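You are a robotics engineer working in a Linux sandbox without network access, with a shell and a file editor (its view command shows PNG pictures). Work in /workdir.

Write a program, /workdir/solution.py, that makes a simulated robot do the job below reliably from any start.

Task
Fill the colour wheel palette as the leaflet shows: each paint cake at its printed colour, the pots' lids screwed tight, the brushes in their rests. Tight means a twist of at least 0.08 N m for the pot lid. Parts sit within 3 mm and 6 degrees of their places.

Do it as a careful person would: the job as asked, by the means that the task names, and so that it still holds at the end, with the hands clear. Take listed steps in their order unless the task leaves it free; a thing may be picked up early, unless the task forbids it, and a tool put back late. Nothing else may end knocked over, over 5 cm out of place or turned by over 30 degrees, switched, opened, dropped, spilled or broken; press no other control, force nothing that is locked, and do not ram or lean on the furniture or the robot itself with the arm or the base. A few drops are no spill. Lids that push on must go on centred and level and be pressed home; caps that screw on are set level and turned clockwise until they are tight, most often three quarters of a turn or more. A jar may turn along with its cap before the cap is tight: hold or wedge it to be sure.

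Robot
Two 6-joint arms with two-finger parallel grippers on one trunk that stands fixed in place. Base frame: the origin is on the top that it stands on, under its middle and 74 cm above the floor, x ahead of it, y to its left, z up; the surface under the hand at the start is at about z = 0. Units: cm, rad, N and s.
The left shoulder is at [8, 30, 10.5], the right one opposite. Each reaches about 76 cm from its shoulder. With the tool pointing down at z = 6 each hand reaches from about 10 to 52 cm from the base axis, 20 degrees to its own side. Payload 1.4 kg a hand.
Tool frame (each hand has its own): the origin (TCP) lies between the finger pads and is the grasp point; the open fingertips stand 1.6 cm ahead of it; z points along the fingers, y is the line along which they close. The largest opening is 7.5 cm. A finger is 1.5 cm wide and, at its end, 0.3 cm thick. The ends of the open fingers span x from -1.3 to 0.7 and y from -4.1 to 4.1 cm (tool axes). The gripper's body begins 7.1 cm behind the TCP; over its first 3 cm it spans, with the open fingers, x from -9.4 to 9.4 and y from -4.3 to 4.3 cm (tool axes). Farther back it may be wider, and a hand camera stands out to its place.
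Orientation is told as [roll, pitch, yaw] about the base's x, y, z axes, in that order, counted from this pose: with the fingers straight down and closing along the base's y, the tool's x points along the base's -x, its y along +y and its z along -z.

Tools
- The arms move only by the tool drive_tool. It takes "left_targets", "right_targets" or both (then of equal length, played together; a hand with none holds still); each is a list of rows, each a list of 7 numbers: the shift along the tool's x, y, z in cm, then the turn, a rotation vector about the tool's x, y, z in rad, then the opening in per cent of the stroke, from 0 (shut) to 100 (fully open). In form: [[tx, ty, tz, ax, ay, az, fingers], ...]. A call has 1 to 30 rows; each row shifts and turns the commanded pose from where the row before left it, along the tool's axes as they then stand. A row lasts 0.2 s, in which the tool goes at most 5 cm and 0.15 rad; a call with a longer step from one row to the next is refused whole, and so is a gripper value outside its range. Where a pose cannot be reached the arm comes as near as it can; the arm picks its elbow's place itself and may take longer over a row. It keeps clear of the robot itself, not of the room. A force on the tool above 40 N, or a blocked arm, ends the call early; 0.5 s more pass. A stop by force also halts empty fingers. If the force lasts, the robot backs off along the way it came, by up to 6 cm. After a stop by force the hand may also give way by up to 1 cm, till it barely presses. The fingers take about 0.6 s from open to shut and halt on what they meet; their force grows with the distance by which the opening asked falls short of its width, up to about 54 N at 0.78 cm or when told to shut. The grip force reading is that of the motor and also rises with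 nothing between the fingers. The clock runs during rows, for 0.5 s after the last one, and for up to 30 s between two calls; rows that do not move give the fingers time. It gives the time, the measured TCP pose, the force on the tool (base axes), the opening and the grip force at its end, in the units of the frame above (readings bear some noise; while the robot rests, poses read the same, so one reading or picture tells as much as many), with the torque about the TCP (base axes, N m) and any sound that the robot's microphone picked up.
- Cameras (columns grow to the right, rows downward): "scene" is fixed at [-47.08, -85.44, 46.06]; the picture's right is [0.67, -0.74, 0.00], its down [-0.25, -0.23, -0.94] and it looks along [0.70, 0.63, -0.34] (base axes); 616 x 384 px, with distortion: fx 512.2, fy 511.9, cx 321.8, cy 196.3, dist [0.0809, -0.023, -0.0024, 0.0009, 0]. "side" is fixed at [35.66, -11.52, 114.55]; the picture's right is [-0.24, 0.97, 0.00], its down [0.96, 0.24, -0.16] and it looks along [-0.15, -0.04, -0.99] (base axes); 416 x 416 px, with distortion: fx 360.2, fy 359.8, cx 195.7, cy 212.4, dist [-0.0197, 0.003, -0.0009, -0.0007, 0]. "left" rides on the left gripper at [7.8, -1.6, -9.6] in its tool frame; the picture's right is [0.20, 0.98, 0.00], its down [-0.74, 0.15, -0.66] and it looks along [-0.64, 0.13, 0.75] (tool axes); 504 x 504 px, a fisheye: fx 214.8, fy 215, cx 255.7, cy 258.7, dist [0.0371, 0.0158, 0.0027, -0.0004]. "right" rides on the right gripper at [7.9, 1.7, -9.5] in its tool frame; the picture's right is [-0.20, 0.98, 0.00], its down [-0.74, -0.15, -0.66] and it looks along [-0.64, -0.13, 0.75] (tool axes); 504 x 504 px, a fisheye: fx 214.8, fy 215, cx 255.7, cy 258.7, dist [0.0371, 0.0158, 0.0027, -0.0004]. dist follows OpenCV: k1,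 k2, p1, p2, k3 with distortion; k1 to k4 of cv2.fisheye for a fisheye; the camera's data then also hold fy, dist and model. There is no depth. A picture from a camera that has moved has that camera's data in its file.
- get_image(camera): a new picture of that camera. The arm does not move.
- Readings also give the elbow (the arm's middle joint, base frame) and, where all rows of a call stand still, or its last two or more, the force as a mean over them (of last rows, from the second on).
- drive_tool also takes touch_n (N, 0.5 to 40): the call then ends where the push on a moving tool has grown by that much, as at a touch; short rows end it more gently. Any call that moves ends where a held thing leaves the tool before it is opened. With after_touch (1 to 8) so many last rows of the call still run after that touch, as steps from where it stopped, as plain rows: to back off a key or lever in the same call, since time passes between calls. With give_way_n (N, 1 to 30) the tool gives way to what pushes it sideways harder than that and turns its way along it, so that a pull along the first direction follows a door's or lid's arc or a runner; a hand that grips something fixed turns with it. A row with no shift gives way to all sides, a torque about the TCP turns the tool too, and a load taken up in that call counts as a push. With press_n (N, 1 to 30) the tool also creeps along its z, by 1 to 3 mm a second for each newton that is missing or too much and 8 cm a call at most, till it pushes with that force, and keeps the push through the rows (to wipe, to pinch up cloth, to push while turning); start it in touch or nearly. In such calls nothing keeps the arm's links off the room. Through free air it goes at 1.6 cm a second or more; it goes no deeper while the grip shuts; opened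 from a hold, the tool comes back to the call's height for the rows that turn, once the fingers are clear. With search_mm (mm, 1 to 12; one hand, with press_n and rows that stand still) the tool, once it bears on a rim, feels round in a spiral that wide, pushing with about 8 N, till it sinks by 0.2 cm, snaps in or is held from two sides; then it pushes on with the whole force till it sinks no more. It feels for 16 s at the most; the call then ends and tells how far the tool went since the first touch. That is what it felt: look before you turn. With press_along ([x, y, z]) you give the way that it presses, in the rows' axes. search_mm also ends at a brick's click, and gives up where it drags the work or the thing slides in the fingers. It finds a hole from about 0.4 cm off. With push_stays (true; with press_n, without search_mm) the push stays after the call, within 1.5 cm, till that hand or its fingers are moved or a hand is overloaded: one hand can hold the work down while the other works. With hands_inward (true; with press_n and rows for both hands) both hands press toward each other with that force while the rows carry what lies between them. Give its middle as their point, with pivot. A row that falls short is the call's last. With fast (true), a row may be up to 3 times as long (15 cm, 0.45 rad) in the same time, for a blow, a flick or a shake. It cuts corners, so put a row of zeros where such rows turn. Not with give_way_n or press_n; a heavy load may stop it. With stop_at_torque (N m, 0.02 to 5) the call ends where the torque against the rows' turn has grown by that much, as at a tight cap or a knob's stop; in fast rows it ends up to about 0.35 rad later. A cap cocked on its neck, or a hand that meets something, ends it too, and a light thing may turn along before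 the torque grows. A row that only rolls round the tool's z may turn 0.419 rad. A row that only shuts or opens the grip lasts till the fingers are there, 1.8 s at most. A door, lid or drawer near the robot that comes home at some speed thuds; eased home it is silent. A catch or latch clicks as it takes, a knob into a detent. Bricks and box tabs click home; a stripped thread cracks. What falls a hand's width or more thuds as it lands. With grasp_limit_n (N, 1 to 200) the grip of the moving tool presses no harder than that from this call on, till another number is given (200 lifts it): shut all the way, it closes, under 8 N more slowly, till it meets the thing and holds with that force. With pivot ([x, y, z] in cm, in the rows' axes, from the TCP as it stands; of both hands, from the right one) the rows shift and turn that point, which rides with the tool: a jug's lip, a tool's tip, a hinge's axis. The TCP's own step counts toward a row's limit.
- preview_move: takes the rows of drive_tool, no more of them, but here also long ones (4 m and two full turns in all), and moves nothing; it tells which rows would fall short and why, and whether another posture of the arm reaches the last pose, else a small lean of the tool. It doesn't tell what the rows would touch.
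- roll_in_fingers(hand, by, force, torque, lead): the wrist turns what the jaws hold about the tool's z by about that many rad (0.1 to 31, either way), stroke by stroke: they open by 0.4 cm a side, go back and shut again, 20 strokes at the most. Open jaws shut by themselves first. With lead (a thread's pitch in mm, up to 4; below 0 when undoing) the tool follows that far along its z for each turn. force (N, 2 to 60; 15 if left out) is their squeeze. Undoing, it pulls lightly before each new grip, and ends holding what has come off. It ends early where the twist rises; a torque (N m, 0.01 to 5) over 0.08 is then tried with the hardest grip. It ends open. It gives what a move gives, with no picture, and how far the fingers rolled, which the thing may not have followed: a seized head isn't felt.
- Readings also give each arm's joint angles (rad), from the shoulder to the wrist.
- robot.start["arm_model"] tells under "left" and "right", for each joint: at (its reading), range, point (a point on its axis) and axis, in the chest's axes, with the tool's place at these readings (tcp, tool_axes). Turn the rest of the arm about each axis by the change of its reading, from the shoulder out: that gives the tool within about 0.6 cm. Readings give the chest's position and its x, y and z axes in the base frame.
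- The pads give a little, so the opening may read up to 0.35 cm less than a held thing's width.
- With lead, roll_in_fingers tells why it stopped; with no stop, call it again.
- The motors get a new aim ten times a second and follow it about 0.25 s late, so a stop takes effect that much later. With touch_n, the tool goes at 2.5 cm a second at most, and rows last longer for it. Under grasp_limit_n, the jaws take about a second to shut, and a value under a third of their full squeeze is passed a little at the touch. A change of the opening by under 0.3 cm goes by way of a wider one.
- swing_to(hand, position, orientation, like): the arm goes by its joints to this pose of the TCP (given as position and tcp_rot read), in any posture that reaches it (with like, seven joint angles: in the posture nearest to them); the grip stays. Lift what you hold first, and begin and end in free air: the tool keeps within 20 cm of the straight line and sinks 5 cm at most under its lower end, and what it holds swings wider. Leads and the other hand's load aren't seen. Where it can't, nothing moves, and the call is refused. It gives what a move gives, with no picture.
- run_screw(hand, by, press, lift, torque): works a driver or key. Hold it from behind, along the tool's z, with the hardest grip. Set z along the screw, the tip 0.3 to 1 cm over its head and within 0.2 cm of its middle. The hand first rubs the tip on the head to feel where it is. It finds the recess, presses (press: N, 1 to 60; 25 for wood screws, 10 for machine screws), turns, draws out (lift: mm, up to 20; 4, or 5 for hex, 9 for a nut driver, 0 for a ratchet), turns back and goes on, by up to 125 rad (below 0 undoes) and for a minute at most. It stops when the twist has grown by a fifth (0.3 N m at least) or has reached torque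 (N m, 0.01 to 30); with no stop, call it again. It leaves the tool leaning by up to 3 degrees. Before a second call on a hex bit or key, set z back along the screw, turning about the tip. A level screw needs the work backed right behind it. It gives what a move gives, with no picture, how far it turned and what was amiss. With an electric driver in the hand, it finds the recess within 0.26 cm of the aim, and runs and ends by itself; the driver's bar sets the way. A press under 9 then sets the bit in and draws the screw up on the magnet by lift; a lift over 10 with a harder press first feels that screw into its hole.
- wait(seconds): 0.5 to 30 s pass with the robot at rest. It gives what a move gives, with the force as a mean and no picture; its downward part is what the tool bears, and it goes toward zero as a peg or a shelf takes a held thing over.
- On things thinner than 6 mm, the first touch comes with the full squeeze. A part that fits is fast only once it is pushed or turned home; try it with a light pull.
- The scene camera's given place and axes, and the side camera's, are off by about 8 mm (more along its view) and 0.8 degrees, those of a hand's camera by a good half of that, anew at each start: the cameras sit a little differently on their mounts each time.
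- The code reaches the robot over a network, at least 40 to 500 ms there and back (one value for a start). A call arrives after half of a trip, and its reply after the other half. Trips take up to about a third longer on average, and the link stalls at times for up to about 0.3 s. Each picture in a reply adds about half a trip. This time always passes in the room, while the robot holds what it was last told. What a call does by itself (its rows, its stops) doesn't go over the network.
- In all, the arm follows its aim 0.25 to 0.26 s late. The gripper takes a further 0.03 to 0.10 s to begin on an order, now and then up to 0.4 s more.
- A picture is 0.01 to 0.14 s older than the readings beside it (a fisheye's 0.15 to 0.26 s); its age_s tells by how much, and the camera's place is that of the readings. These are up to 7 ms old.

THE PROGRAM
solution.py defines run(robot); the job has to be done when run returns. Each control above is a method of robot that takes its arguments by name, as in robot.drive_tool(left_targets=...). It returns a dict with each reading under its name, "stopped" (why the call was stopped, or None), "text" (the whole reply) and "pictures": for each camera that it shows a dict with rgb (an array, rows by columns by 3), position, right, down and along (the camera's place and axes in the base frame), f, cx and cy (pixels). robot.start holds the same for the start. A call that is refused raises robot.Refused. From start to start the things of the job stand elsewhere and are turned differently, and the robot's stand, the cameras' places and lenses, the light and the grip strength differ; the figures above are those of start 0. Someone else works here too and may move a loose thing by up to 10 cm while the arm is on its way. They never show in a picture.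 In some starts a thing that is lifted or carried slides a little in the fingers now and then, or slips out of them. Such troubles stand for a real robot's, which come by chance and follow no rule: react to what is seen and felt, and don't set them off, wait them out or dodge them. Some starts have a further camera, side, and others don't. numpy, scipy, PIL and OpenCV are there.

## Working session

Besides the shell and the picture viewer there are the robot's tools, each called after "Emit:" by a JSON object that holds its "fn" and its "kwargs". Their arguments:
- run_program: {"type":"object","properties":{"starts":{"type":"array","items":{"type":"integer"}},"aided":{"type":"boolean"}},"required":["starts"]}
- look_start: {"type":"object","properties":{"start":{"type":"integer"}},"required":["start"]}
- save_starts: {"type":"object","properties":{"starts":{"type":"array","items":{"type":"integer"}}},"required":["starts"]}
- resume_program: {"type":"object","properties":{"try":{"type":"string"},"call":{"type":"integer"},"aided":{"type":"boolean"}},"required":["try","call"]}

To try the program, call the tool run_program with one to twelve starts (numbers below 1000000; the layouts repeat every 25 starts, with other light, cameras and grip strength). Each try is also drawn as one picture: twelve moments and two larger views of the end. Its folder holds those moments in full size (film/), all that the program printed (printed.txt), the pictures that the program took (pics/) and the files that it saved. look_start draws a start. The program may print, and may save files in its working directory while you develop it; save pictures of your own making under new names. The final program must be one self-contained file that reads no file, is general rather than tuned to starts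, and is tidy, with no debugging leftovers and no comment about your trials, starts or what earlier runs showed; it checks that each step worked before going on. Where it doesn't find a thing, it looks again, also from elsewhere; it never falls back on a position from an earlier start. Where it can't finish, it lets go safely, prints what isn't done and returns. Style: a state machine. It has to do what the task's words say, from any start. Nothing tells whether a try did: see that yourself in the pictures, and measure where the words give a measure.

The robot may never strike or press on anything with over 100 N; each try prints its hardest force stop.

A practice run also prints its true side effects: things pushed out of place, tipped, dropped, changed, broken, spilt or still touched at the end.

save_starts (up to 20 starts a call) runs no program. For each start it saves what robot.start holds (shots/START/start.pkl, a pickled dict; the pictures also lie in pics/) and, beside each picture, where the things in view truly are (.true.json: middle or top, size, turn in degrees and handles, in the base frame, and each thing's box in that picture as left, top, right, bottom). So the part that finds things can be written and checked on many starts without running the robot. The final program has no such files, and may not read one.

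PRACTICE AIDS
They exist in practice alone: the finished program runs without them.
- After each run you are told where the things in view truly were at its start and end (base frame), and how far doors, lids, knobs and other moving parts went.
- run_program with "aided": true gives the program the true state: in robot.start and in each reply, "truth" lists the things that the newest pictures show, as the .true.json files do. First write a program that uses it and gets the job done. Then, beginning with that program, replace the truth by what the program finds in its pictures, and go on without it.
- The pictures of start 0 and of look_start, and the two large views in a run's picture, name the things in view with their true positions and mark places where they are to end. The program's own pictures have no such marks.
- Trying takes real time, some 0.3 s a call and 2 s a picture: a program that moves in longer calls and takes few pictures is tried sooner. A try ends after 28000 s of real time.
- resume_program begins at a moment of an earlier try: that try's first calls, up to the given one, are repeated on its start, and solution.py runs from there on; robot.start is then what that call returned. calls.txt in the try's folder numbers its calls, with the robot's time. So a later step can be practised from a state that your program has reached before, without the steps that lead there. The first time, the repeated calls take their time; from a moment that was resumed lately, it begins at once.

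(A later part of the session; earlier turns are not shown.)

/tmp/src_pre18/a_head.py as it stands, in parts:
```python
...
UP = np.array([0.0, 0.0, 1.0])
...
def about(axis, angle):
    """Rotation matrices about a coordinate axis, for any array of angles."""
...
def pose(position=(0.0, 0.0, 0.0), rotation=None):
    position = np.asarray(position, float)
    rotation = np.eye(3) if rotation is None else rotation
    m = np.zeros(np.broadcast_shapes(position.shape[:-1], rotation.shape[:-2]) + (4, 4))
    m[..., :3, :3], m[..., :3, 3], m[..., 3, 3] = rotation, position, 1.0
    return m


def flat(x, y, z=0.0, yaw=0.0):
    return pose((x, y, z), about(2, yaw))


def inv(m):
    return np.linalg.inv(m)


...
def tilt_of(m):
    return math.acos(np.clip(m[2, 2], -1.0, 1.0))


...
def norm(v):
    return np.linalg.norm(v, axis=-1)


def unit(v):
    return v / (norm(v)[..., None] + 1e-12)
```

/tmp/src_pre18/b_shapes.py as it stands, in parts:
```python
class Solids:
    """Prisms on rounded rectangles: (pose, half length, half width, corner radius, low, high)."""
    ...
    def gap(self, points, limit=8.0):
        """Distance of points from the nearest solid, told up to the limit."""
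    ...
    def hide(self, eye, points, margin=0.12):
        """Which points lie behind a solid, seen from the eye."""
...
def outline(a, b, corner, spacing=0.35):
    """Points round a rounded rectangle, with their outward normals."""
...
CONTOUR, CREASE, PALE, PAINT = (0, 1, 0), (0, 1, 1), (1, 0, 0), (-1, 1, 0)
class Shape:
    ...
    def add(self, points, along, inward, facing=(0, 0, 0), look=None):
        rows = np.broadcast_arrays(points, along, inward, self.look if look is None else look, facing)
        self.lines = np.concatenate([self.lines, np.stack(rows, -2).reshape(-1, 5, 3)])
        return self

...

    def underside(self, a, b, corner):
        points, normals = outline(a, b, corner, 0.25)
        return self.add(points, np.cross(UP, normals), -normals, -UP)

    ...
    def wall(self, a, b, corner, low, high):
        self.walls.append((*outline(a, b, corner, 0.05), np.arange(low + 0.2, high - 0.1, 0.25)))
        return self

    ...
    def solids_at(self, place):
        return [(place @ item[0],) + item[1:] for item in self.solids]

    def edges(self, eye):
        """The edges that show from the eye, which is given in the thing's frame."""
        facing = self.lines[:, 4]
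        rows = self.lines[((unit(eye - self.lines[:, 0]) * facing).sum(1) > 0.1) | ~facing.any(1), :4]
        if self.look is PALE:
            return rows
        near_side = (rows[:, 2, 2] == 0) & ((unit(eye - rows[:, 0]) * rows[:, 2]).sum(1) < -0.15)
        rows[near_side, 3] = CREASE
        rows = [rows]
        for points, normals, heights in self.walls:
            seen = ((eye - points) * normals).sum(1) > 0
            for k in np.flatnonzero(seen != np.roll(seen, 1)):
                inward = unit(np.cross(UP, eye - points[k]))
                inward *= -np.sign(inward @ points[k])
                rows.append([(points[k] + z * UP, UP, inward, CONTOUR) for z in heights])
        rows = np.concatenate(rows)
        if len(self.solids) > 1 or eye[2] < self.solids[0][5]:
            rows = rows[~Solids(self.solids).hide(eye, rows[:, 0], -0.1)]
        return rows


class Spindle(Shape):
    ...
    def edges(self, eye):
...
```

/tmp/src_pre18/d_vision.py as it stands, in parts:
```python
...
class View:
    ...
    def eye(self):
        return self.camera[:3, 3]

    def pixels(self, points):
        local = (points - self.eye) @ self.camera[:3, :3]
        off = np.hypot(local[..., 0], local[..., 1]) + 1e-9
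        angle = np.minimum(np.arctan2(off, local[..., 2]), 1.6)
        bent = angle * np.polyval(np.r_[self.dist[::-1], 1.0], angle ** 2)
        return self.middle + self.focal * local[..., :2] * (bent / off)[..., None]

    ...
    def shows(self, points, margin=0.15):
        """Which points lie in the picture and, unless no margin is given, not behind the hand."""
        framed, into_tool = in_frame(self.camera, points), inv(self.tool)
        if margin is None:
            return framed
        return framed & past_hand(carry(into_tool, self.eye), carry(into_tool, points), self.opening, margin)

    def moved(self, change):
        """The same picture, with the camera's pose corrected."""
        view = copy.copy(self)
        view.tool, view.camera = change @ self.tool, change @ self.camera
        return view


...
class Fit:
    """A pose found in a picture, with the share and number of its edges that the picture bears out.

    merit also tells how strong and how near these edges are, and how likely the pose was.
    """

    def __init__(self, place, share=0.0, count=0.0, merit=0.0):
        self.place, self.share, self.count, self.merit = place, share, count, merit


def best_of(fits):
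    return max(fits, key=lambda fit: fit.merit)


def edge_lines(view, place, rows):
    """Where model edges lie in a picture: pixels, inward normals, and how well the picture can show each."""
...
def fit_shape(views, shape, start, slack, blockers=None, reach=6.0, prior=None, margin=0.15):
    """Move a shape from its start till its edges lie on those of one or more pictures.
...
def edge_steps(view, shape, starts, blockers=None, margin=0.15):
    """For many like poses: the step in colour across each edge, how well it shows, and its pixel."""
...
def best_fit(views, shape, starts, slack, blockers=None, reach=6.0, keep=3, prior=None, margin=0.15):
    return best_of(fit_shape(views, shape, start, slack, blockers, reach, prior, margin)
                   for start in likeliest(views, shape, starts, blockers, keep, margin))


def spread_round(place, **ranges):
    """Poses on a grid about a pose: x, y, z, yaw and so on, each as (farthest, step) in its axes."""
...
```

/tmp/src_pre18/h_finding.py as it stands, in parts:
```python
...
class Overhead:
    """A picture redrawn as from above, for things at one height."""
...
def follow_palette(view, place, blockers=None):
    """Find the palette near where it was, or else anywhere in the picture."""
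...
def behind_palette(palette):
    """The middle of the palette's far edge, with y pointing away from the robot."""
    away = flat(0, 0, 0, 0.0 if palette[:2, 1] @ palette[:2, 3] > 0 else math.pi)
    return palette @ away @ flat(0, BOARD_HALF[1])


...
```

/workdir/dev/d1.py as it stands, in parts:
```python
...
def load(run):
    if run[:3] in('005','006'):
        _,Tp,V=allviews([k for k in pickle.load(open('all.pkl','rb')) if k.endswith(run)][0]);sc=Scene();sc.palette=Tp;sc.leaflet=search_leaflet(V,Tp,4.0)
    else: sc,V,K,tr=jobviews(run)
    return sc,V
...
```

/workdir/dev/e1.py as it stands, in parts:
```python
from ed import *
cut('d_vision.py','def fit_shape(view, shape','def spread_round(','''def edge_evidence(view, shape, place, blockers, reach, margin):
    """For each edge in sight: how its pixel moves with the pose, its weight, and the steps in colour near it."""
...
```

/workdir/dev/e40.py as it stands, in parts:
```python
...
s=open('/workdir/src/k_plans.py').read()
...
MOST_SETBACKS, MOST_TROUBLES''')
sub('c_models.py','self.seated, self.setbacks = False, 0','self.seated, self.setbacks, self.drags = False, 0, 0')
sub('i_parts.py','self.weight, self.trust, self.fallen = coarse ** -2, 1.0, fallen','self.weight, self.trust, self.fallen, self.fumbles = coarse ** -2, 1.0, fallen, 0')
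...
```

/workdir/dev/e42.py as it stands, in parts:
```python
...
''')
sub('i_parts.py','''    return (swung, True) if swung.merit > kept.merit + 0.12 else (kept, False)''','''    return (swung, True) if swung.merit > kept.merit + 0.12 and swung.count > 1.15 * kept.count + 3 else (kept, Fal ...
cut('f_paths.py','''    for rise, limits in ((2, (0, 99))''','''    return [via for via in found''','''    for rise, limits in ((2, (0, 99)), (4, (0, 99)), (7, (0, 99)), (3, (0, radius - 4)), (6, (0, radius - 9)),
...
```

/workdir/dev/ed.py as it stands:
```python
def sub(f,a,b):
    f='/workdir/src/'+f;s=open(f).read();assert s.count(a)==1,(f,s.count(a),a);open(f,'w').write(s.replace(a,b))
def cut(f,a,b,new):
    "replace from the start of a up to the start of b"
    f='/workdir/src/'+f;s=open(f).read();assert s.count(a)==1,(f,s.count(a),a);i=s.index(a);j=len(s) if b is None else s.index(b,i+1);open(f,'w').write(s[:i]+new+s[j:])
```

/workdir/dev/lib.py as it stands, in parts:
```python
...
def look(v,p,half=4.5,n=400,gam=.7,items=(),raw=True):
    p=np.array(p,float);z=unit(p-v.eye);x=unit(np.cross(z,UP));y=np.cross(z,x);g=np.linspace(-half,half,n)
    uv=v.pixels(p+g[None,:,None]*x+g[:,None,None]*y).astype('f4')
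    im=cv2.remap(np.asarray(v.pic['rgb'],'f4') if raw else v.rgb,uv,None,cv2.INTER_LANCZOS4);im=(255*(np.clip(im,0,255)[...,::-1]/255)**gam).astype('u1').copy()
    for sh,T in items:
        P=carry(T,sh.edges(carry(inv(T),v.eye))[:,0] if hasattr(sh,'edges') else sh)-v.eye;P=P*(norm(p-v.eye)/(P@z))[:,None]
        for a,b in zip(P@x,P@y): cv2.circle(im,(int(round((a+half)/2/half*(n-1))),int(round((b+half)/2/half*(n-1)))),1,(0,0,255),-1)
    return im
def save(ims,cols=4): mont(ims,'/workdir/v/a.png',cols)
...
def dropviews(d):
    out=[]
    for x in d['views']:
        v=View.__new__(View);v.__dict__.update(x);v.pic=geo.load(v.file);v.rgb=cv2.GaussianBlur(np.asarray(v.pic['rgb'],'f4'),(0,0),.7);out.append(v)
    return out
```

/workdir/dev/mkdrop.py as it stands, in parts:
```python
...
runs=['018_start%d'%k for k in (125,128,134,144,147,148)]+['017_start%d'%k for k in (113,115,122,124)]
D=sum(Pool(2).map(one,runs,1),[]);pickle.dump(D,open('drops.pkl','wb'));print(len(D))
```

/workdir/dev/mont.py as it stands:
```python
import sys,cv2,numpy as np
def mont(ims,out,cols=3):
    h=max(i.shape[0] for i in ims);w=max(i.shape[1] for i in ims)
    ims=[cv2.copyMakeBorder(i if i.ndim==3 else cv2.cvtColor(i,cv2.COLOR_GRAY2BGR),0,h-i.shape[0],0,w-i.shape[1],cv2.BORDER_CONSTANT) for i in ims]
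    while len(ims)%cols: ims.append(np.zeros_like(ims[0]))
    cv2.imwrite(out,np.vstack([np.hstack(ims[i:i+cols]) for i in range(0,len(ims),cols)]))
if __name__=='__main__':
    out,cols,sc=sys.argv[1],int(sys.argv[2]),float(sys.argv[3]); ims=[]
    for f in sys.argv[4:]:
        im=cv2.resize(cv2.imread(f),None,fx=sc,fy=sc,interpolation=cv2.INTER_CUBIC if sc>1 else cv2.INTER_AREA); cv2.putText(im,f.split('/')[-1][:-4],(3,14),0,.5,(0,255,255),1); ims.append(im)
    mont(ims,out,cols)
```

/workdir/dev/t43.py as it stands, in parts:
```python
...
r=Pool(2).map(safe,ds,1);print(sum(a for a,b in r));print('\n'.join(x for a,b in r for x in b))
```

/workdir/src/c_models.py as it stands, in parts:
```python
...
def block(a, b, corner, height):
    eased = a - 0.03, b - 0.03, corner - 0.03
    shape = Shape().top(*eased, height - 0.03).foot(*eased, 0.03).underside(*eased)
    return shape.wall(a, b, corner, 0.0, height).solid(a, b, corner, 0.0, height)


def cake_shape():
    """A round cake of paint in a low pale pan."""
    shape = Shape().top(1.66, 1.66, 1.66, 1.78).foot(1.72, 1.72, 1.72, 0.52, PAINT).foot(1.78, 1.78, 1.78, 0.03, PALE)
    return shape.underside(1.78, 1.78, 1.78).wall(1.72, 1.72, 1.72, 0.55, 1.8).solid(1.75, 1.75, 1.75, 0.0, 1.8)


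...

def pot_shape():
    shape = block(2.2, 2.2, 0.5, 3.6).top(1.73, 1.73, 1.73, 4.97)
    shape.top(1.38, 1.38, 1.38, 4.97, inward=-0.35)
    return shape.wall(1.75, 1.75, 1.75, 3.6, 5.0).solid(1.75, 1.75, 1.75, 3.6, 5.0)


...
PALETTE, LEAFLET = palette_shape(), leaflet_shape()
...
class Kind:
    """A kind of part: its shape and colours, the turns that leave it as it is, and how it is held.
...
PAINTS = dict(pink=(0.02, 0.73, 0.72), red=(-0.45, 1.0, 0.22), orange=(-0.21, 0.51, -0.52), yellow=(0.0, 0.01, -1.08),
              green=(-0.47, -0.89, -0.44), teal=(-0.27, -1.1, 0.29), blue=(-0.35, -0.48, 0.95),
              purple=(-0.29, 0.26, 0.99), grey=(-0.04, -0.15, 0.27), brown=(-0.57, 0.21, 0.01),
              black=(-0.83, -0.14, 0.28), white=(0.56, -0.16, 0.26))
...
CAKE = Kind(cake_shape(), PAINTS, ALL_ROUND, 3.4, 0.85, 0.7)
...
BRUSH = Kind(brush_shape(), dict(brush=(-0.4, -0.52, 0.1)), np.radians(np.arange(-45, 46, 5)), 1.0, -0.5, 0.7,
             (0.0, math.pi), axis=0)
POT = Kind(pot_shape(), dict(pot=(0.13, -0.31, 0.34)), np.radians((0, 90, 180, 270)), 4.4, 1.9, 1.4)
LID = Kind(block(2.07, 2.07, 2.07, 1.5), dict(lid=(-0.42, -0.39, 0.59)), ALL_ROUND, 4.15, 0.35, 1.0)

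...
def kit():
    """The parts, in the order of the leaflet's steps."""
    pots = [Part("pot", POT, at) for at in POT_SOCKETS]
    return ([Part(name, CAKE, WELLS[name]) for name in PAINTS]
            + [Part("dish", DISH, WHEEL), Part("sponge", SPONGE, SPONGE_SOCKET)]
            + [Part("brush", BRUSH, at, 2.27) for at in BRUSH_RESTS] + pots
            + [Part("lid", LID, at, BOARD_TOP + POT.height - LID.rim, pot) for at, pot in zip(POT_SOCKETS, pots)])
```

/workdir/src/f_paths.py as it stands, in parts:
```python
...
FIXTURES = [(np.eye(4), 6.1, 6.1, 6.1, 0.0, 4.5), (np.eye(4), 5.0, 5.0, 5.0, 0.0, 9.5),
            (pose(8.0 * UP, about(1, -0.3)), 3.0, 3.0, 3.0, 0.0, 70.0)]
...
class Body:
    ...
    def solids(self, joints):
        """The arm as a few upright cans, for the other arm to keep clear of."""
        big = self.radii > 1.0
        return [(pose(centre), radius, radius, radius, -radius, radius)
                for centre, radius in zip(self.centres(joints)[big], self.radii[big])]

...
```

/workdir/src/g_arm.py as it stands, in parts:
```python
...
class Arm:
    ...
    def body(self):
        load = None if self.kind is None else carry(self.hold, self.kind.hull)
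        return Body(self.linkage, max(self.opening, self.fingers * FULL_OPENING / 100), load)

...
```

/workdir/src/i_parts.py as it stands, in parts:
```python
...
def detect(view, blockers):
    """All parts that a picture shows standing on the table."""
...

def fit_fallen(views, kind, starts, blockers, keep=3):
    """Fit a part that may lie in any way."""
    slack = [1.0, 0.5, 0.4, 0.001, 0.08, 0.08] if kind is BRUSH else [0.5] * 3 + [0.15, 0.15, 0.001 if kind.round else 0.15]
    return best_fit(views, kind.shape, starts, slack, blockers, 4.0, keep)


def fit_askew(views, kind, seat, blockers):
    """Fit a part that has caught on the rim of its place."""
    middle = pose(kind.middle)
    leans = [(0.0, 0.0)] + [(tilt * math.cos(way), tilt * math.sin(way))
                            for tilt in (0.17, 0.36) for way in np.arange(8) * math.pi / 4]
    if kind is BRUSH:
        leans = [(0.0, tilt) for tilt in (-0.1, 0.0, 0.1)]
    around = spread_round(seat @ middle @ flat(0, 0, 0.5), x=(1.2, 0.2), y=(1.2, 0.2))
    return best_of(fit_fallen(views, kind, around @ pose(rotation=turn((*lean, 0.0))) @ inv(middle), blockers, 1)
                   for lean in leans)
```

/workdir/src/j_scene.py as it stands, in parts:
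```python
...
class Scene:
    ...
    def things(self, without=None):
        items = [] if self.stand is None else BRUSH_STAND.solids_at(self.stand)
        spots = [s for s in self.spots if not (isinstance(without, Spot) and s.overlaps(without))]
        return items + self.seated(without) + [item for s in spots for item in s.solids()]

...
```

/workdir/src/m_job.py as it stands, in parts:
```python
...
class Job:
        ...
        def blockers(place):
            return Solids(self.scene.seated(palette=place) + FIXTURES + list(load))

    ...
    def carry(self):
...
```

View /workdir/v/a.png

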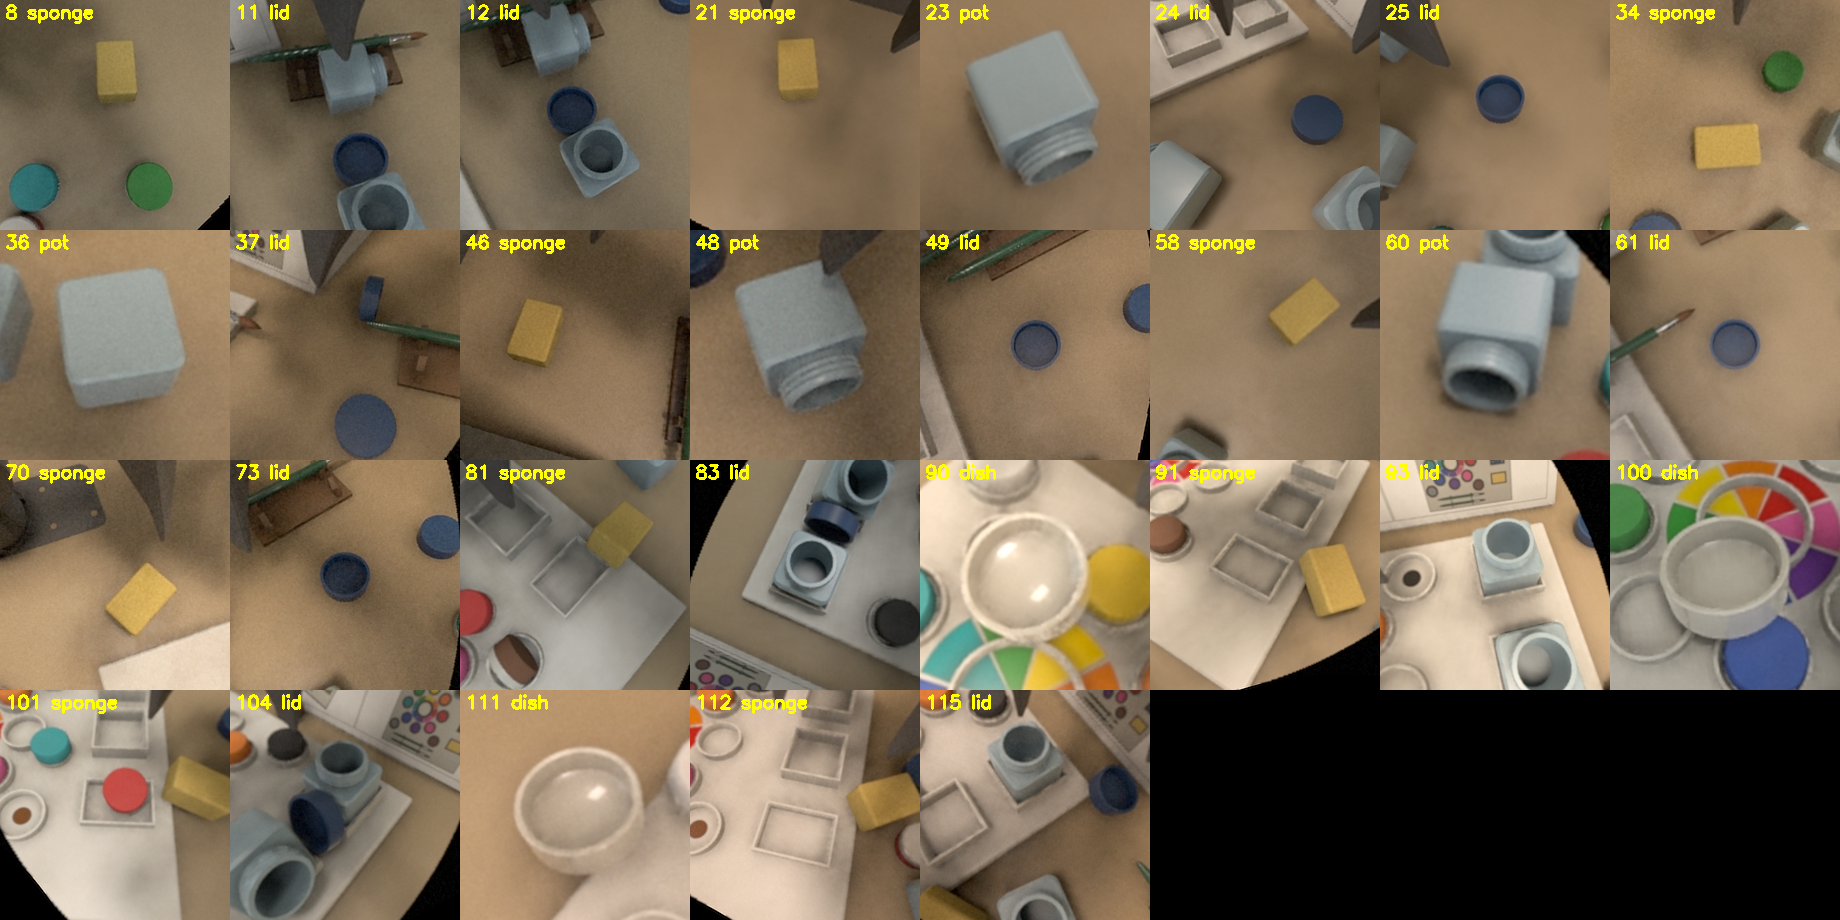

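```bash
cd /workdir/dev; cat > t47.py <<'E'
from lib import *
D=pickle.load(open('drops.pkl','rb'));ims=[]
for k,d in enumerate(D):
    if d['name'] in PAINTS and d['truth'] and (d['truth'][1]>5 or d['truth'][0][2]>1.3):
        v=dropviews(d)[-1];im=look(v,d['truth'][0],4,170);cv2.putText(im,'%d %s %d'%(k,d['name'][:3],d['truth'][1]),(3,14),0,.5,(0,255,255),1);ims.append(im)
save(ims,10);print(len(ims))
E
python t47.py
```

```text
47
```

View /workdir/v/a.png

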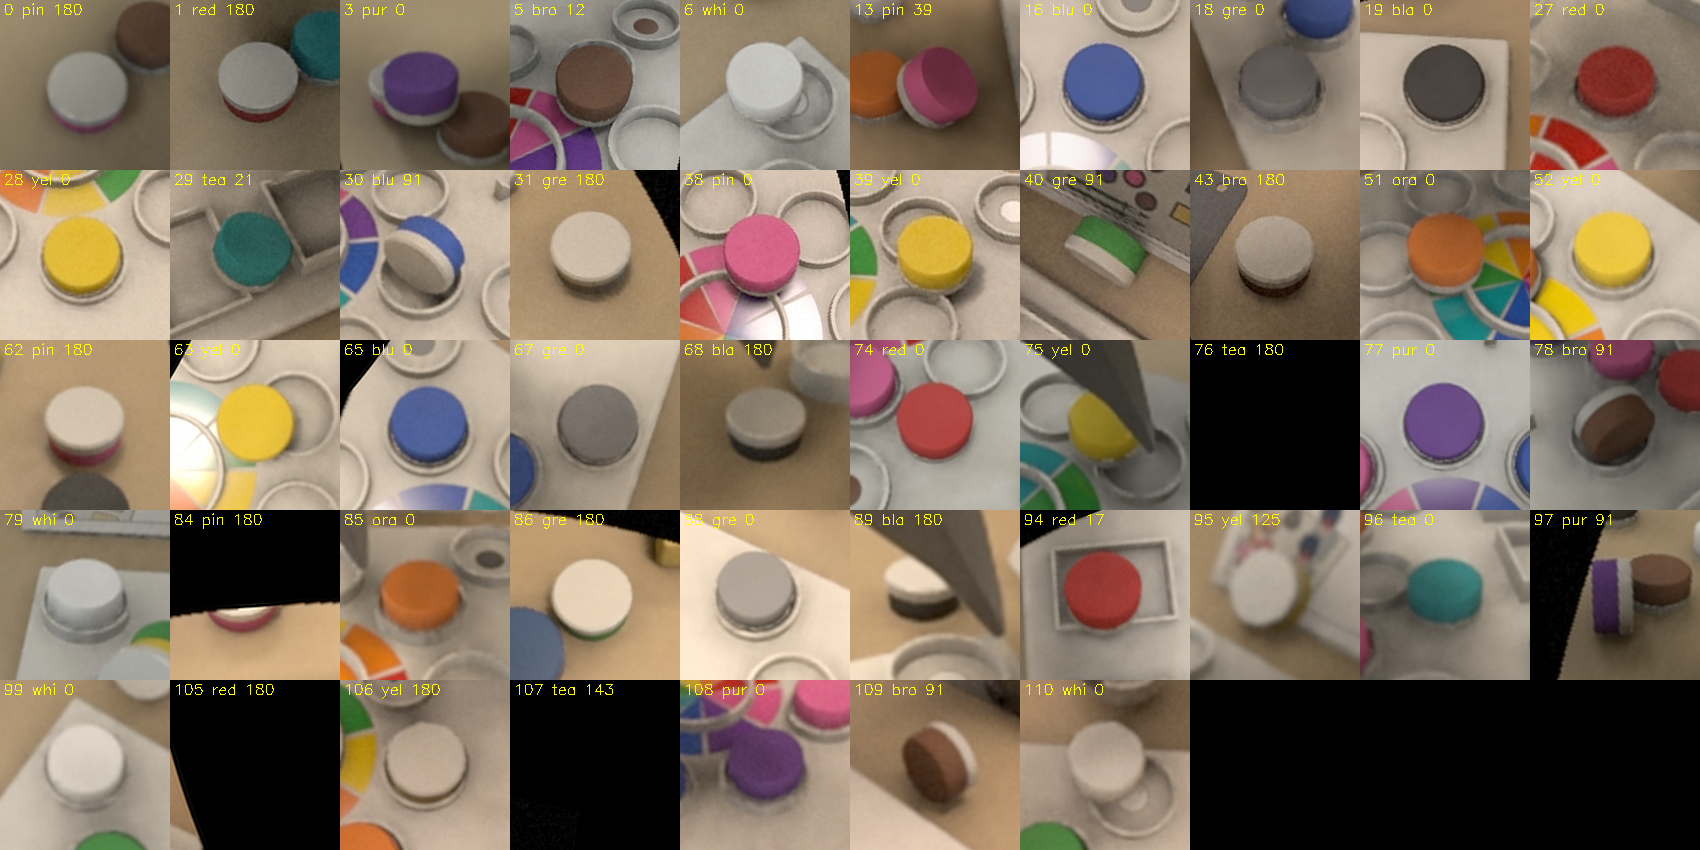

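```bash
cd /workdir/dev; cat > e43.py <<'E'
from ed import *
sub('d_vision.py','''    merit also tells how strong and how near these edges are, and how likely the pose was.
    """

    def __init__(self, place, share=0.0, count=0.0, merit=0.0):
        self.place, self.share, self.count, self.merit = place, share, count, merit
''','''    merit also tells how strong and how near these edges are, and how likely the pose was.
    """

    def __init__(self, place, share=0.0, count=0.0, merit=0.0):
        self.place, self.share, self.count, self.merit = place, share, count, merit

    @property
    def evidence(self):
        """What speaks for the pose less what speaks against it, to compare poses that show other edges."""
        shown = self.count / (self.share + 1e-6)
        return self.merit * (shown + 5) - 0.33 * shown
''')
sub('c_models.py','''def pot_shape():''','''def lid_shape():
    return block(2.07, 2.07, 2.07, 1.5).underside(1.84, 1.84, 1.84, CREASE)


def pot_shape():''')
sub('c_models.py','LID = Kind(block(2.07, 2.07, 2.07, 1.5), dict','LID = Kind(lid_shape(), dict')
sub('b_shapes.py','''    def underside(self, a, b, corner):
        points, normals = outline(a, b, corner, 0.25)
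        return self.add(points, np.cross(UP, normals), -normals, -UP)''','''    def underside(self, a, b, corner, look=None):
        points, normals = outline(a, b, corner, 0.25)
        return self.add(points, np.cross(UP, normals), -normals, -UP, look)''')
open('/workdir/src/i_z_fallen.py','w').write('''

# ------------------------------------------------------------------ finding a part that fell

PAN_COLOUR = (0.4, -0.13, 0.2)


def against_table(colours, table):
    red, green, blue = np.moveaxis(np.log((colours + 8) / table), -1, 0)
    return np.stack([(red + green + blue) / 3, red - green, blue - green], -1)


def likeness(colours, own):
    """How well colours pass for a part's own, in light or shade."""
    own = np.asarray(own)
    depth = np.clip(colours[..., 1:] @ own[1:] / (own[1:] @ own[1:]), 0.7, 1.3)
    hue = norm(colours[..., 1:] - depth[..., None] * own[1:]) / (0.09 + 0.14 * norm(own[1:]))
    shade = np.maximum(abs(colours[..., 0] - own[0] + 0.2) - 0.5, 0) / 0.25
    return np.exp(-0.5 * (hue ** 2 + shade ** 2))


def skin_of(kind):
    """Points all over a part, with their normals and whether they belong to a cake's pan."""
    _, a, b, corner, low, high = kind.shape.solids[0]
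    ring, normals = outline(a, b, corner, 0.7)
    rows = [(point * size + z * UP, way * UP, kind is CAKE and way < 0)
            for z, way in ((low, -1), (high, 1)) for size in (0.35, 0.75) for point in ring[::2]]
    rows += [(point + share * high * UP, normal, False) for point, normal in zip(ring, normals) for share in (0.48, 0.8)]
    return [np.array(column) for column in zip(*rows)]


def attitudes(kind, leaning):
    """The ways in which a part can lie on the table, or also lean on something, with how unlikely each is."""
    if kind.round:
        tilts = (0, 90, 180) + (20, 42, 66, 115, 140, 160) * leaning
        return [(about(2, yaw) @ about(1, math.radians(tilt)), tilt % 90 > 0) for tilt in tilts
                for yaw in np.radians(np.arange(0, 360, 15 if tilt == 90 else 30) if tilt % 180 else [0])]
    rests = [(np.eye(3), 180), (about(0, math.pi / 2), 180), (about(1, math.pi / 2), 180)]
    if kind is POT:
        rests = [(np.eye(3), 90), (about(1, math.pi), 90), (about(1, math.pi / 2), 360)]
    leans = [np.eye(3)] + [about(axis, angle) for axis in (0, 1) for angle in (-0.4, 0.4)] * leaning
    return [(about(2, yaw) @ lean @ rest, k > 0) for rest, period in rests for k, lean in enumerate(leans)
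            for yaw in np.radians(np.arange(0, period, 30 if k else 15))]


class Hunt:
    """The search of one picture for a part that may lie in any way, on the table or on other things."""

    def __init__(self, view, kind, colour, ground, blockers):
        self.view, self.kind, self.colour, self.ground, self.blockers = view, kind, colour, ground, blockers
        self.above = Overhead(view, 1.2, 0.2)
        points = self.above.points[::8, ::8][self.above.shown[::8, ::8]] * (1, 1, 0)
        points = points[~ground.hide(view.eye, points, 0.5) & ~blockers.hide(view.eye, points, 0.5)]
        self.table = np.median(view.colours(view.pixels(points)), 0) + 8 if len(points) > 10 else None
        self.skin = skin_of(kind)

    def blobs(self):
        """Points behind which the picture shows a patch of the part's colour."""
        colours = against_table(self.above.rgb, self.table)
        field = likeness(colours, self.colour)
        if self.kind is CAKE:
            field = np.maximum(field, 0.7 * likeness(colours, PAN_COLOUR))
        field, size = (field * self.above.shown).astype(np.float32), self.kind.width / Overhead.STEP
        score = cv2.GaussianBlur(field, (0, 0), 0.22 * size) - cv2.GaussianBlur(field, (0, 0), 0.75 * size)
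        peaks = self.above.peaks(score, 0.1, 2.0, 60)
        points = np.array([self.above.points[at] for at in peaks]).reshape(-1, 3)
        free = ~self.blockers.hide(self.view.eye, points, -0.3) & (self.blockers.gap(points) > 0.3)
        return [(score[at], point) for at, point, fine in zip(peaks, points, free) if fine]

    def coat(self, places):
        """For like poses: how well the faces turned to the camera show the part's colours."""
        points, normals, pan = self.skin
        middle = places[len(places) // 2]
        facing = (unit(carry(inv(middle), self.view.eye) - points) * normals).sum(1)
        seen = (facing > 0.2) & self.view.shows(carry(middle, points)) & ~self.blockers.hide(self.view.eye, carry(middle, points))
        if seen.sum() < 6:
            return np.zeros(len(places))
        colours = against_table(self.view.colours(self.view.pixels(carry(places, points[seen]))), self.table)
        like = np.where(pan[seen], likeness(colours, PAN_COLOUR), likeness(colours, self.colour))
        weights = np.where(pan[seen], 0.3, 1.0) * facing[seen]
        return like @ weights / weights.sum()

    def floor(self, point):
        """The height of what lies under a point."""
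        column = point * (1, 1, 0) + np.arange(0.2, 7.0, 0.2)[:, None] * UP
        return np.max(column[:, 2] * (self.ground.gap(column) < 0))

    def at(self, point):
        """The likeliest pose of the part on the line of sight through a point, with its score."""
        view, kind = self.view, self.kind
        sight = (view.eye - point) / (view.eye - point)[2]
        steps = point + (np.arange(7.0, 0.0, -0.2) - point[2])[:, None] * sight
        inside = np.r_[self.ground.gap(steps - 0.9 * UP) < 0, True].argmax()
        floor = 0.0 if inside == len(steps) else max(steps[inside, 2] - 1.2, 0.0)
        leaning = bool(min(self.ground.gap(point[None])[0], self.blockers.gap(point[None])[0]) < kind.width / 2 + 1.5)
        grid, tries = spread_round(np.eye(4), x=(1.8, 0.3), y=(1.8, 0.3))[:, :3, 3], []
        for rotation, leans in attitudes(kind, leaning):
            middle = rotation @ kind.middle
            height = floor + middle[2] - (kind.hull @ rotation[2]).min()
            places = pose(point + (height - point[2]) * sight - middle + grid, rotation)
            step, shown, _ = edge_steps(view, kind.shape, places, self.blockers)
            scores = (step * shown).sum(1) / (shown.sum(1) + 10) + 0.6 * self.coat(places) - 0.04 * leans
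            tries.append((scores.max(), leans, places[scores.argmax()]))
        found = []
        for _, leans, place in sorted(tries, key=lambda item: -item[0])[:8]:
            slack = [0.6, 0.6, 0.6] + [0.2 if leaning else 0.03] * 3
            frame = pose(carry(place, kind.middle))
            fit = fit_free(view, kind, place, self.blockers, leaning)
            coat = self.coat(fit.place[None])[0]
            found.append((fit.evidence / (14 * kind.width) + 0.6 * coat - 0.04 * leans, fit, coat))
        return max(found, key=lambda item: item[0])


def fit_free(view, kind, place, blockers, leaning):
    upright = abs(place[2, :3])
    turns = np.maximum(0.2 * upright, 0.2 if leaning else 0.03) * (1, 1, 0.005 if kind.round else 1)
    return fit_shape(view, kind.shape, place, np.r_[0.6 - 0.2 * upright, turns], blockers, 4.0)
''')
E
python e43.py; cat > t48.py <<'E'
from lib import *
from multiprocessing import Pool
D=pickle.load(open('drops.pkl','rb'))
def one(k):
    d=D[k];kind=next(p.kind for p in kit() if p.name==d['name']);out=[]
    if kind is BRUSH: return []
    for j,v in enumerate(dropviews(d)):
        t=time.time();f=follow_palette(v,d['palette'])
        if f and norm(f.place[:3,3]-d['palette'][:3,3])<4: v=v.moved(d['palette']@inv(f.place))
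        H=Hunt(v,kind,kind.colours[d['name']],Solids(PALETTE.solids_at(d['palette'])),Solids(FIXTURES+LEAFLET.solids_at(behind_palette(d['palette'])@flat(0,3.5))))
        if H.table is None: continue
        B=sorted(H.blobs(),key=lambda b:-b[0]*np.exp(-norm(b[1]-d['at'])/20))[:5]
        res=[H.at(p)+(s,p) for s,p in B]
        out.append((k,j,res,time.time()-t,v.camera,v.tool))
    return out
if __name__=='__main__':
    ks=[int(a) for a in sys.argv[1:]] or range(len(D))
    pickle.dump(sum(Pool(2).map(one,ks,1),[]),open('hunt.pkl','wb'))
E
cat > t49.py <<'E'
from lib import *
D=pickle.load(open('drops.pkl','rb'));H=pickle.load(open('hunt.pkl','rb'));rows={}
for k,j,res,t,cam,tool in H:
    d=D[k];kind=next(p.kind for p in kit() if p.name==d['name'])
    if d['truth'] is None: continue
    c,tilt=d['truth'];ray=unit(c-cam[:3,3])
    off=lambda f:norm(np.cross(carry(f.place,kind.middle)-c,ray))
    good=[r for r in res if off(r[1])<2.0];bad=[r[0] for r in res if off(r[1])>=2.0]
    g=max(good,key=lambda r:r[0]) if good else None
    rows.setdefault(k,[]).append(('%.2f%s'%(g[0],'' if abs(math.degrees(tilt_of(g[1].place))-tilt)<17 else '!%d'%math.degrees(tilt_of(g[1].place))) if g else '--')+('/%.1f'%max(bad) if bad and max(bad)>.55 else ''))
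print('; '.join('%d %s %d%s: %s'%(k,D[k]['name'][:3],D[k]['truth'][1],'P'*bool(D[k]['truth'][0][2]>1.9 and D[k]['name']!='pot'),' '.join(r)) for k,r in rows.items()));print(np.mean([h[3] for h in H]))
E
time python t48.py 0 1 5 13 16 23 30 31 36 38 40 43 2>&1 | tail -5; python t49.py
```

```text
0 pin 180: 1.28/1.0 0.72 0.95; 1 red 180: 0.83/0.6 1.38/0.8 0.78/0.8; 5 bro 12P: 1.05/1.1 1.26/1.0 1.16/0.9; 13 pin 39: 1.01!1/0.7 1.06!90/1.0 0.77!1/0.9; 16 blu 0P: 1.07!23/1.1 1.20/1.1 1.09/1.1; 23 pot 90: 1.58/1.8 1.25!173/1.9 1.73/1.8; 30 blu 91P: 1.33/0.7 0.98/1.0 0.90/1.1; 31 gre 180: 0.88!1/0.9 1.25/1.0 0.93/0.9; 36 pot 180: 1.41/1.9 0.93!86/0.8 0.73!89/1.8; 38 pin 0P: 1.16/1.0 1.19/0.8 1.01/0.7; 40 gre 91: --/1.0 1.08/0.6 0.88/0.9; 43 bro 180: 0.98!160/0.8 1.16!159/0.7 0.93!137/0.8
5.330796904034084
real	1m37.167s
user	3m10.171s
sys	0m1.027s
```

```bash
cd /workdir/dev; cat > t50.py <<'E'
from lib import *
D=pickle.load(open('drops.pkl','rb'));H=pickle.load(open('hunt.pkl','rb'));ims=[];mode=sys.argv[1];ks=[int(a) for a in sys.argv[2:]]
for k,j,res,t,cam,tool in H:
    d=D[k];kind=next(p.kind for p in kit() if p.name==d['name'])
    if ks and k not in ks or not res: continue
    v=dropviews(d)[j];v.camera,v.tool=cam,tool
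    if d['truth'] is None: pick=[max(res,key=lambda r:r[0])]*(mode=='any')
    else:
        c,tilt=d['truth'];ray=unit(c-cam[:3,3]);off=lambda f:norm(np.cross(carry(f.place,kind.middle)-c,ray))
        good=sorted([r for r in res if off(r[1])<2.0],key=lambda r:-r[0])[:1];bad=sorted([r for r in res if off(r[1])>=2.0],key=lambda r:-r[0])[:1]
        pick=[r for r in good if abs(math.degrees(tilt_of(r[1].place))-tilt)>=17] if mode=='tilt' else [r for r in bad if r[0]>float(mode[3:])] if mode[:3]=='bad' else []
    for r in pick:
        im=look(v,carry(r[1].place,kind.middle),4,200,items=[(kind.shape,r[1].place)]);cv2.putText(im,'%d.%d %s %.2f c%.1f %d'%(k,j,d['name'][:3],r[0],r[2],math.degrees(tilt_of(r[1].place))),(3,14),0,.45,(0,255,255),1);ims.append(im)
print(len(ims));save(ims[:36],9)
E
python t50.py tilt; cp ../v/a.png ../v/b.png; python t50.py bad0.95; python -c "
import cv2,numpy as np
a,b=cv2.imread('../v/b.png'),cv2.imread('../v/a.png');w=max(a.shape[1],b.shape[1]);cv2.imwrite('../v/a.png',np.vstack([np.pad(x,((0,0),(0,w-x.shape[1]),(0,0))) for x in (a,b)]))"
```

```text
11
17
```

View /workdir/v/a.png

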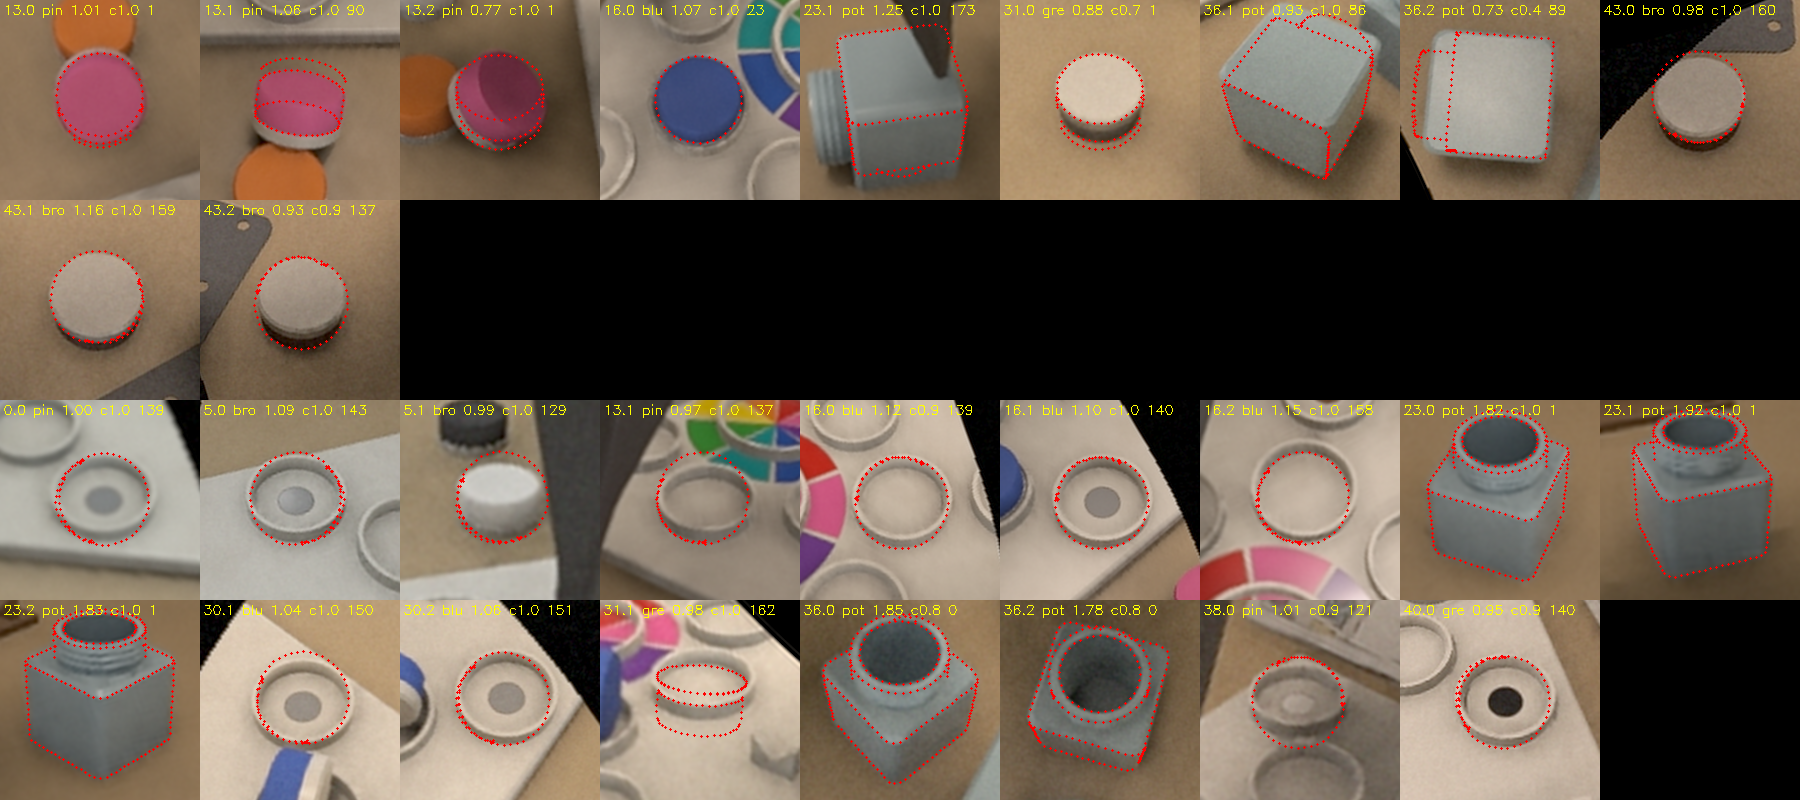

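```bash
cd /workdir/dev; cat > e44.py <<'E'
from ed import *
sub('c_models.py','return shape.underside(1.78, 1.78, 1.78).wall(','return shape.underside(1.78, 1.78, 1.78, PALE).wall(')
sub('b_shapes.py','''        rows[near_side, 3] = CREASE''','''        rows[near_side & (rows[:, 3, 1] > 0), 3] = CREASE''')
cut('i_z_fallen.py','''class Hunt:''',None,'''class Hunt:
    """The search of one picture for a part that may lie in any way, on the table or on the palette."""

    def __init__(self, view, kind, colour, ground, blockers):
        self.view, self.kind, self.colour, self.ground, self.blockers = view, kind, colour, ground, blockers
        self.above, self.skin = Overhead(view, 1.2, 0.2), skin_of(kind)
        self.body = np.concatenate([carry(frame, outline(a, b, corner, 0.5)[0] + z * UP)
                                    for frame, a, b, corner, *ends in kind.shape.solids for z in ends])
        points = self.above.points[::8, ::8][self.above.shown[::8, ::8]] * (1, 1, 0)
        points = points[~ground.hide(view.eye, points, 0.5) & ~blockers.hide(view.eye, points, 0.5)]
        self.table = np.median(view.colours(view.pixels(points)), 0) + 8 if len(points) > 10 else None

    def patches(self):
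        """Points behind which the picture shows a patch of the part's colour, with how clearly it does."""
        if self.table is None:
            return []
        colours = against_table(self.above.rgb, self.table)
        field = likeness(colours, self.colour)
        if self.kind is CAKE:
            on_table = self.ground.gap(self.above.points, 1.0) > 0.5
            field = np.maximum(field, 0.6 * likeness(colours, PAN_COLOUR) * on_table)
        field, size = (field * self.above.shown).astype(np.float32), self.kind.width / Overhead.STEP
        score = cv2.GaussianBlur(field, (0, 0), 0.22 * size) - cv2.GaussianBlur(field, (0, 0), 0.75 * size)
        peaks = self.above.peaks(score, 0.08, 2.0, 60)
        points = np.array([self.above.points[at] for at in peaks]).reshape(-1, 3)
        free = ~self.blockers.hide(self.view.eye, points, -0.3) & (self.blockers.gap(points) > 0.3)
        return [(score[at], point) for at, point, fine in zip(peaks, points, free) if fine]

    def alike(self, places, points, weights, colour):
        """For like poses: how much some points of the part look like a colour."""
        sample = carry(places[len(places) // 2], points)
        weights = weights * self.view.shows(sample) * ~self.blockers.hide(self.view.eye, sample)
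        colours = against_table(self.view.colours(self.view.pixels(carry(places, points))), self.table)
        return likeness(colours, colour) @ weights, weights.sum()

    def coat(self, places):
        """For like poses: how well the part's colour fills its outline and ends there."""
        points, normals, pan = self.skin
        eye = carry(inv(places[len(places) // 2]), self.view.eye)
        facing = np.maximum((unit(eye - points) * normals).sum(1) - 0.15, 0)
        own, painted = self.alike(places, points, facing * ~pan, self.colour)
        pale, bare = self.alike(places, points[pan], facing[pan], PAN_COLOUR) if pan.any() else (0.0, 0.0)
        sight = unit(eye - self.kind.middle)
        across = np.linalg.svd(sight[None])[2][1:]
        outward = about(2, np.arange(20) * math.pi / 10)[:, :2, 0] @ across
        rim = self.body[(outward @ self.body.T).argmax(1)] + 0.45 * outward
        spill, around = self.alike(places, rim, np.ones(len(rim)), self.colour)
        return (own - 0.3 * (bare - pale)) / (painted + 1.5) - 1.2 * spill / (around + 2)

    def lay(self, point, rotations):
        """For each attitude: the part's likeliest pose near the line of sight through a point, and its score."""
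        view, kind = self.view, self.kind
        sight = (view.eye - point) / (view.eye - point)[2]
        line = point + (np.arange(6.0, 0.0, -0.1) - point[2])[:, None] * sight
        floor = np.max((line[:, 2] - 1.15) * (self.ground.gap(line - 0.9 * UP) < 0), initial=0.0)
        reach = (0.55 * kind.width, 0.09 * kind.width)
        grid, places, scores = spread_round(np.eye(4), x=reach, y=reach)[:, :3, 3], [], []
        for rotation in rotations:
            middle = rotation @ kind.middle
            height = floor + middle[2] - (self.body @ rotation[2]).min()
            tries = pose(point + (height - point[2]) * sight - middle + grid, rotation)
            step, shown, _ = edge_steps(view, kind.shape, tries, self.blockers)
            score = (step * shown).sum(1) / (shown.sum(1) + 10) + 0.6 * self.coat(tries)
            places.append(tries[score.argmax()])
            scores.append(score.max())
        return np.array(places), np.array(scores)

    def refine(self, place, leans):
        fit = fit_fallen(self.view, self.kind, place[None], self.blockers, 1, 0.15 if leans else 0.03)
        return fit.place, fit.evidence / (14 * self.kind.width) + 0.6 * self.coat(fit.place[None])[0]


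class Suspect:
    """A patch that may be a fallen part, with what the pictures so far say of the way it lies."""

    def __init__(self, hunt, point):
        gap = min(hunt.ground.gap(point[None])[0], hunt.blockers.gap(point[None])[0])
        self.rotations, self.leans = map(np.array, zip(*attitudes(hunt.kind, bool(gap < hunt.kind.width / 2 + 1.2))))
        self.sights = []
        self.add(hunt, point)

    def add(self, hunt, point):
        self.sights.append((hunt, *hunt.lay(point, self.rotations)))
        rough = np.mean([scores for _, _, scores in self.sights], 0) - 0.04 * self.leans
        found = []
        for k in np.argsort(-rough)[:8]:
            places, scores = zip(*[seen.refine(laid[k], self.leans[k]) for seen, laid, _ in self.sights])
            found.append((np.mean(scores) - 0.06 * self.leans[k], places[-1]))
        self.score, self.place = max(found, key=lambda item: item[0])
''')
cut('i_parts.py','''def fit_fallen(''','''def fit_askew''','''def fit_fallen(views, kind, starts, blockers, keep=3, lean=0.15):
    """Fit a part that may lie in any way."""
    upright = abs(starts[0, 2, :3])
    slack = np.r_[0.55 - 0.15 * upright, np.maximum(0.15 * upright, lean) * (1, 1, 0.01 if kind.round else 1)]
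    slack = [0.1, 0.5, 0.4, 0.001, 0.08, 0.08] if kind is BRUSH else slack
    return best_fit(views, kind.shape, starts, slack, blockers, 4.0, keep)


''')
E
python e44.py; cat > t48.py <<'E'
from lib import *
from multiprocessing import Pool
D=pickle.load(open('drops.pkl','rb'))
def one(k):
    d=D[k];kind=next(p.kind for p in kit() if p.name==d['name']);out=[];t=time.time()
    if kind is BRUSH: return []
    base=FIXTURES+LEAFLET.solids_at(behind_palette(d['palette'])@flat(0,3.5));G=PALETTE.solids_at(d['palette']);Hs=[]
    c=d['truth'][0] if d['truth'] else None
    for j,v in enumerate(dropviews(d)):
        f=follow_palette(v,d['palette'])
        if f and norm(f.place[:3,3]-d['palette'][:3,3])<4: v=v.moved(d['palette']@inv(f.place))
        known=[s for s in detect(v,Solids(base+G)) if (norm(s.middle-c)>2.8 if c is not None else s.kind is not kind or norm(s.middle-d['at'])>7)]
        H=Hunt(v,kind,kind.colours[d['name']],Solids(G),Solids(base+[i for s in known for i in s.solids()]));H.j=j;Hs.append(H)
    for n,H in enumerate(Hs[:2]):
        B=sorted(H.patches(),key=lambda b:-b[0]*np.exp(-norm(b[1]-d['at'])/20))[:3]
        for S in sorted([Suspect(H,p) for s,p in B],key=lambda S:-S.score)[:2]:
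            seq=[(H.j,S.score,S.place,H.view.camera,H.view.tool)]
            for H2 in Hs[n+1:]:
                m=carry(S.place,kind.middle)
                if H2.table is not None and H2.view.shows(m,.8):
                    S.add(H2,m);seq.append((H2.j,S.score,S.place,H2.view.camera,H2.view.tool))
            out.append((k,seq))
        if out and max(s[-1][1] for _,s in out)>.8: break
    return [o+(time.time()-t,) for o in out]
if __name__=='__main__':
    ks=[int(a) for a in sys.argv[1:]] or [k for k,d in enumerate(D) if not d['truth'] or d['truth'][1]>5 or d['truth'][0][2]>1.3 and d['name']!='pot' or k%6==0]
    pickle.dump(sum(Pool(2).map(one,ks,1),[]),open('hunt.pkl','wb'))
E
cat > t49.py <<'E'
from lib import *
D=pickle.load(open('drops.pkl','rb'));H=pickle.load(open('hunt.pkl','rb'));rows={}
for k,seq,t in H:
    d=D[k];kind=next(p.kind for p in kit() if p.name==d['name']);P=seq[-1][2];tl=math.degrees(tilt_of(P));sc='>'.join('%.1f'%s[1] for s in seq)
    if d['truth'] is None: 
        if seq[-1][1]>.5: rows.setdefault(k,[]).append('%s t%d'%(sc,tl))
        continue
    c,tilt=d['truth'];off=norm(np.cross(carry(P,kind.middle)-c,unit(c-seq[-1][3][:3,3])))
    if off<2: rows.setdefault(k,[]).append(sc+('' if abs(tl-tilt)<17 else '!%d'%tl))
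    else: rows.setdefault(k,[]).append('X'+sc if seq[-1][1]>.55 else '')
print('; '.join('%d %s%s: %s'%(k,D[k]['name'][:3],'' if not D[k]['truth'] else '%d%s'%(D[k]['truth'][1],'P'*bool(D[k]['truth'][0][2]>1.9 and D[k]['name']!='pot')),' '.join(filter(None,r))) for k,r in rows.items()));print(np.mean([h[2] for h in H]))
E
time python t48.py 2>&1 | tail -5; python t49.py
```

```text
Still running in the background as job /tmp/bash_jobs.1000/01e67396382b (pid 9403).
```

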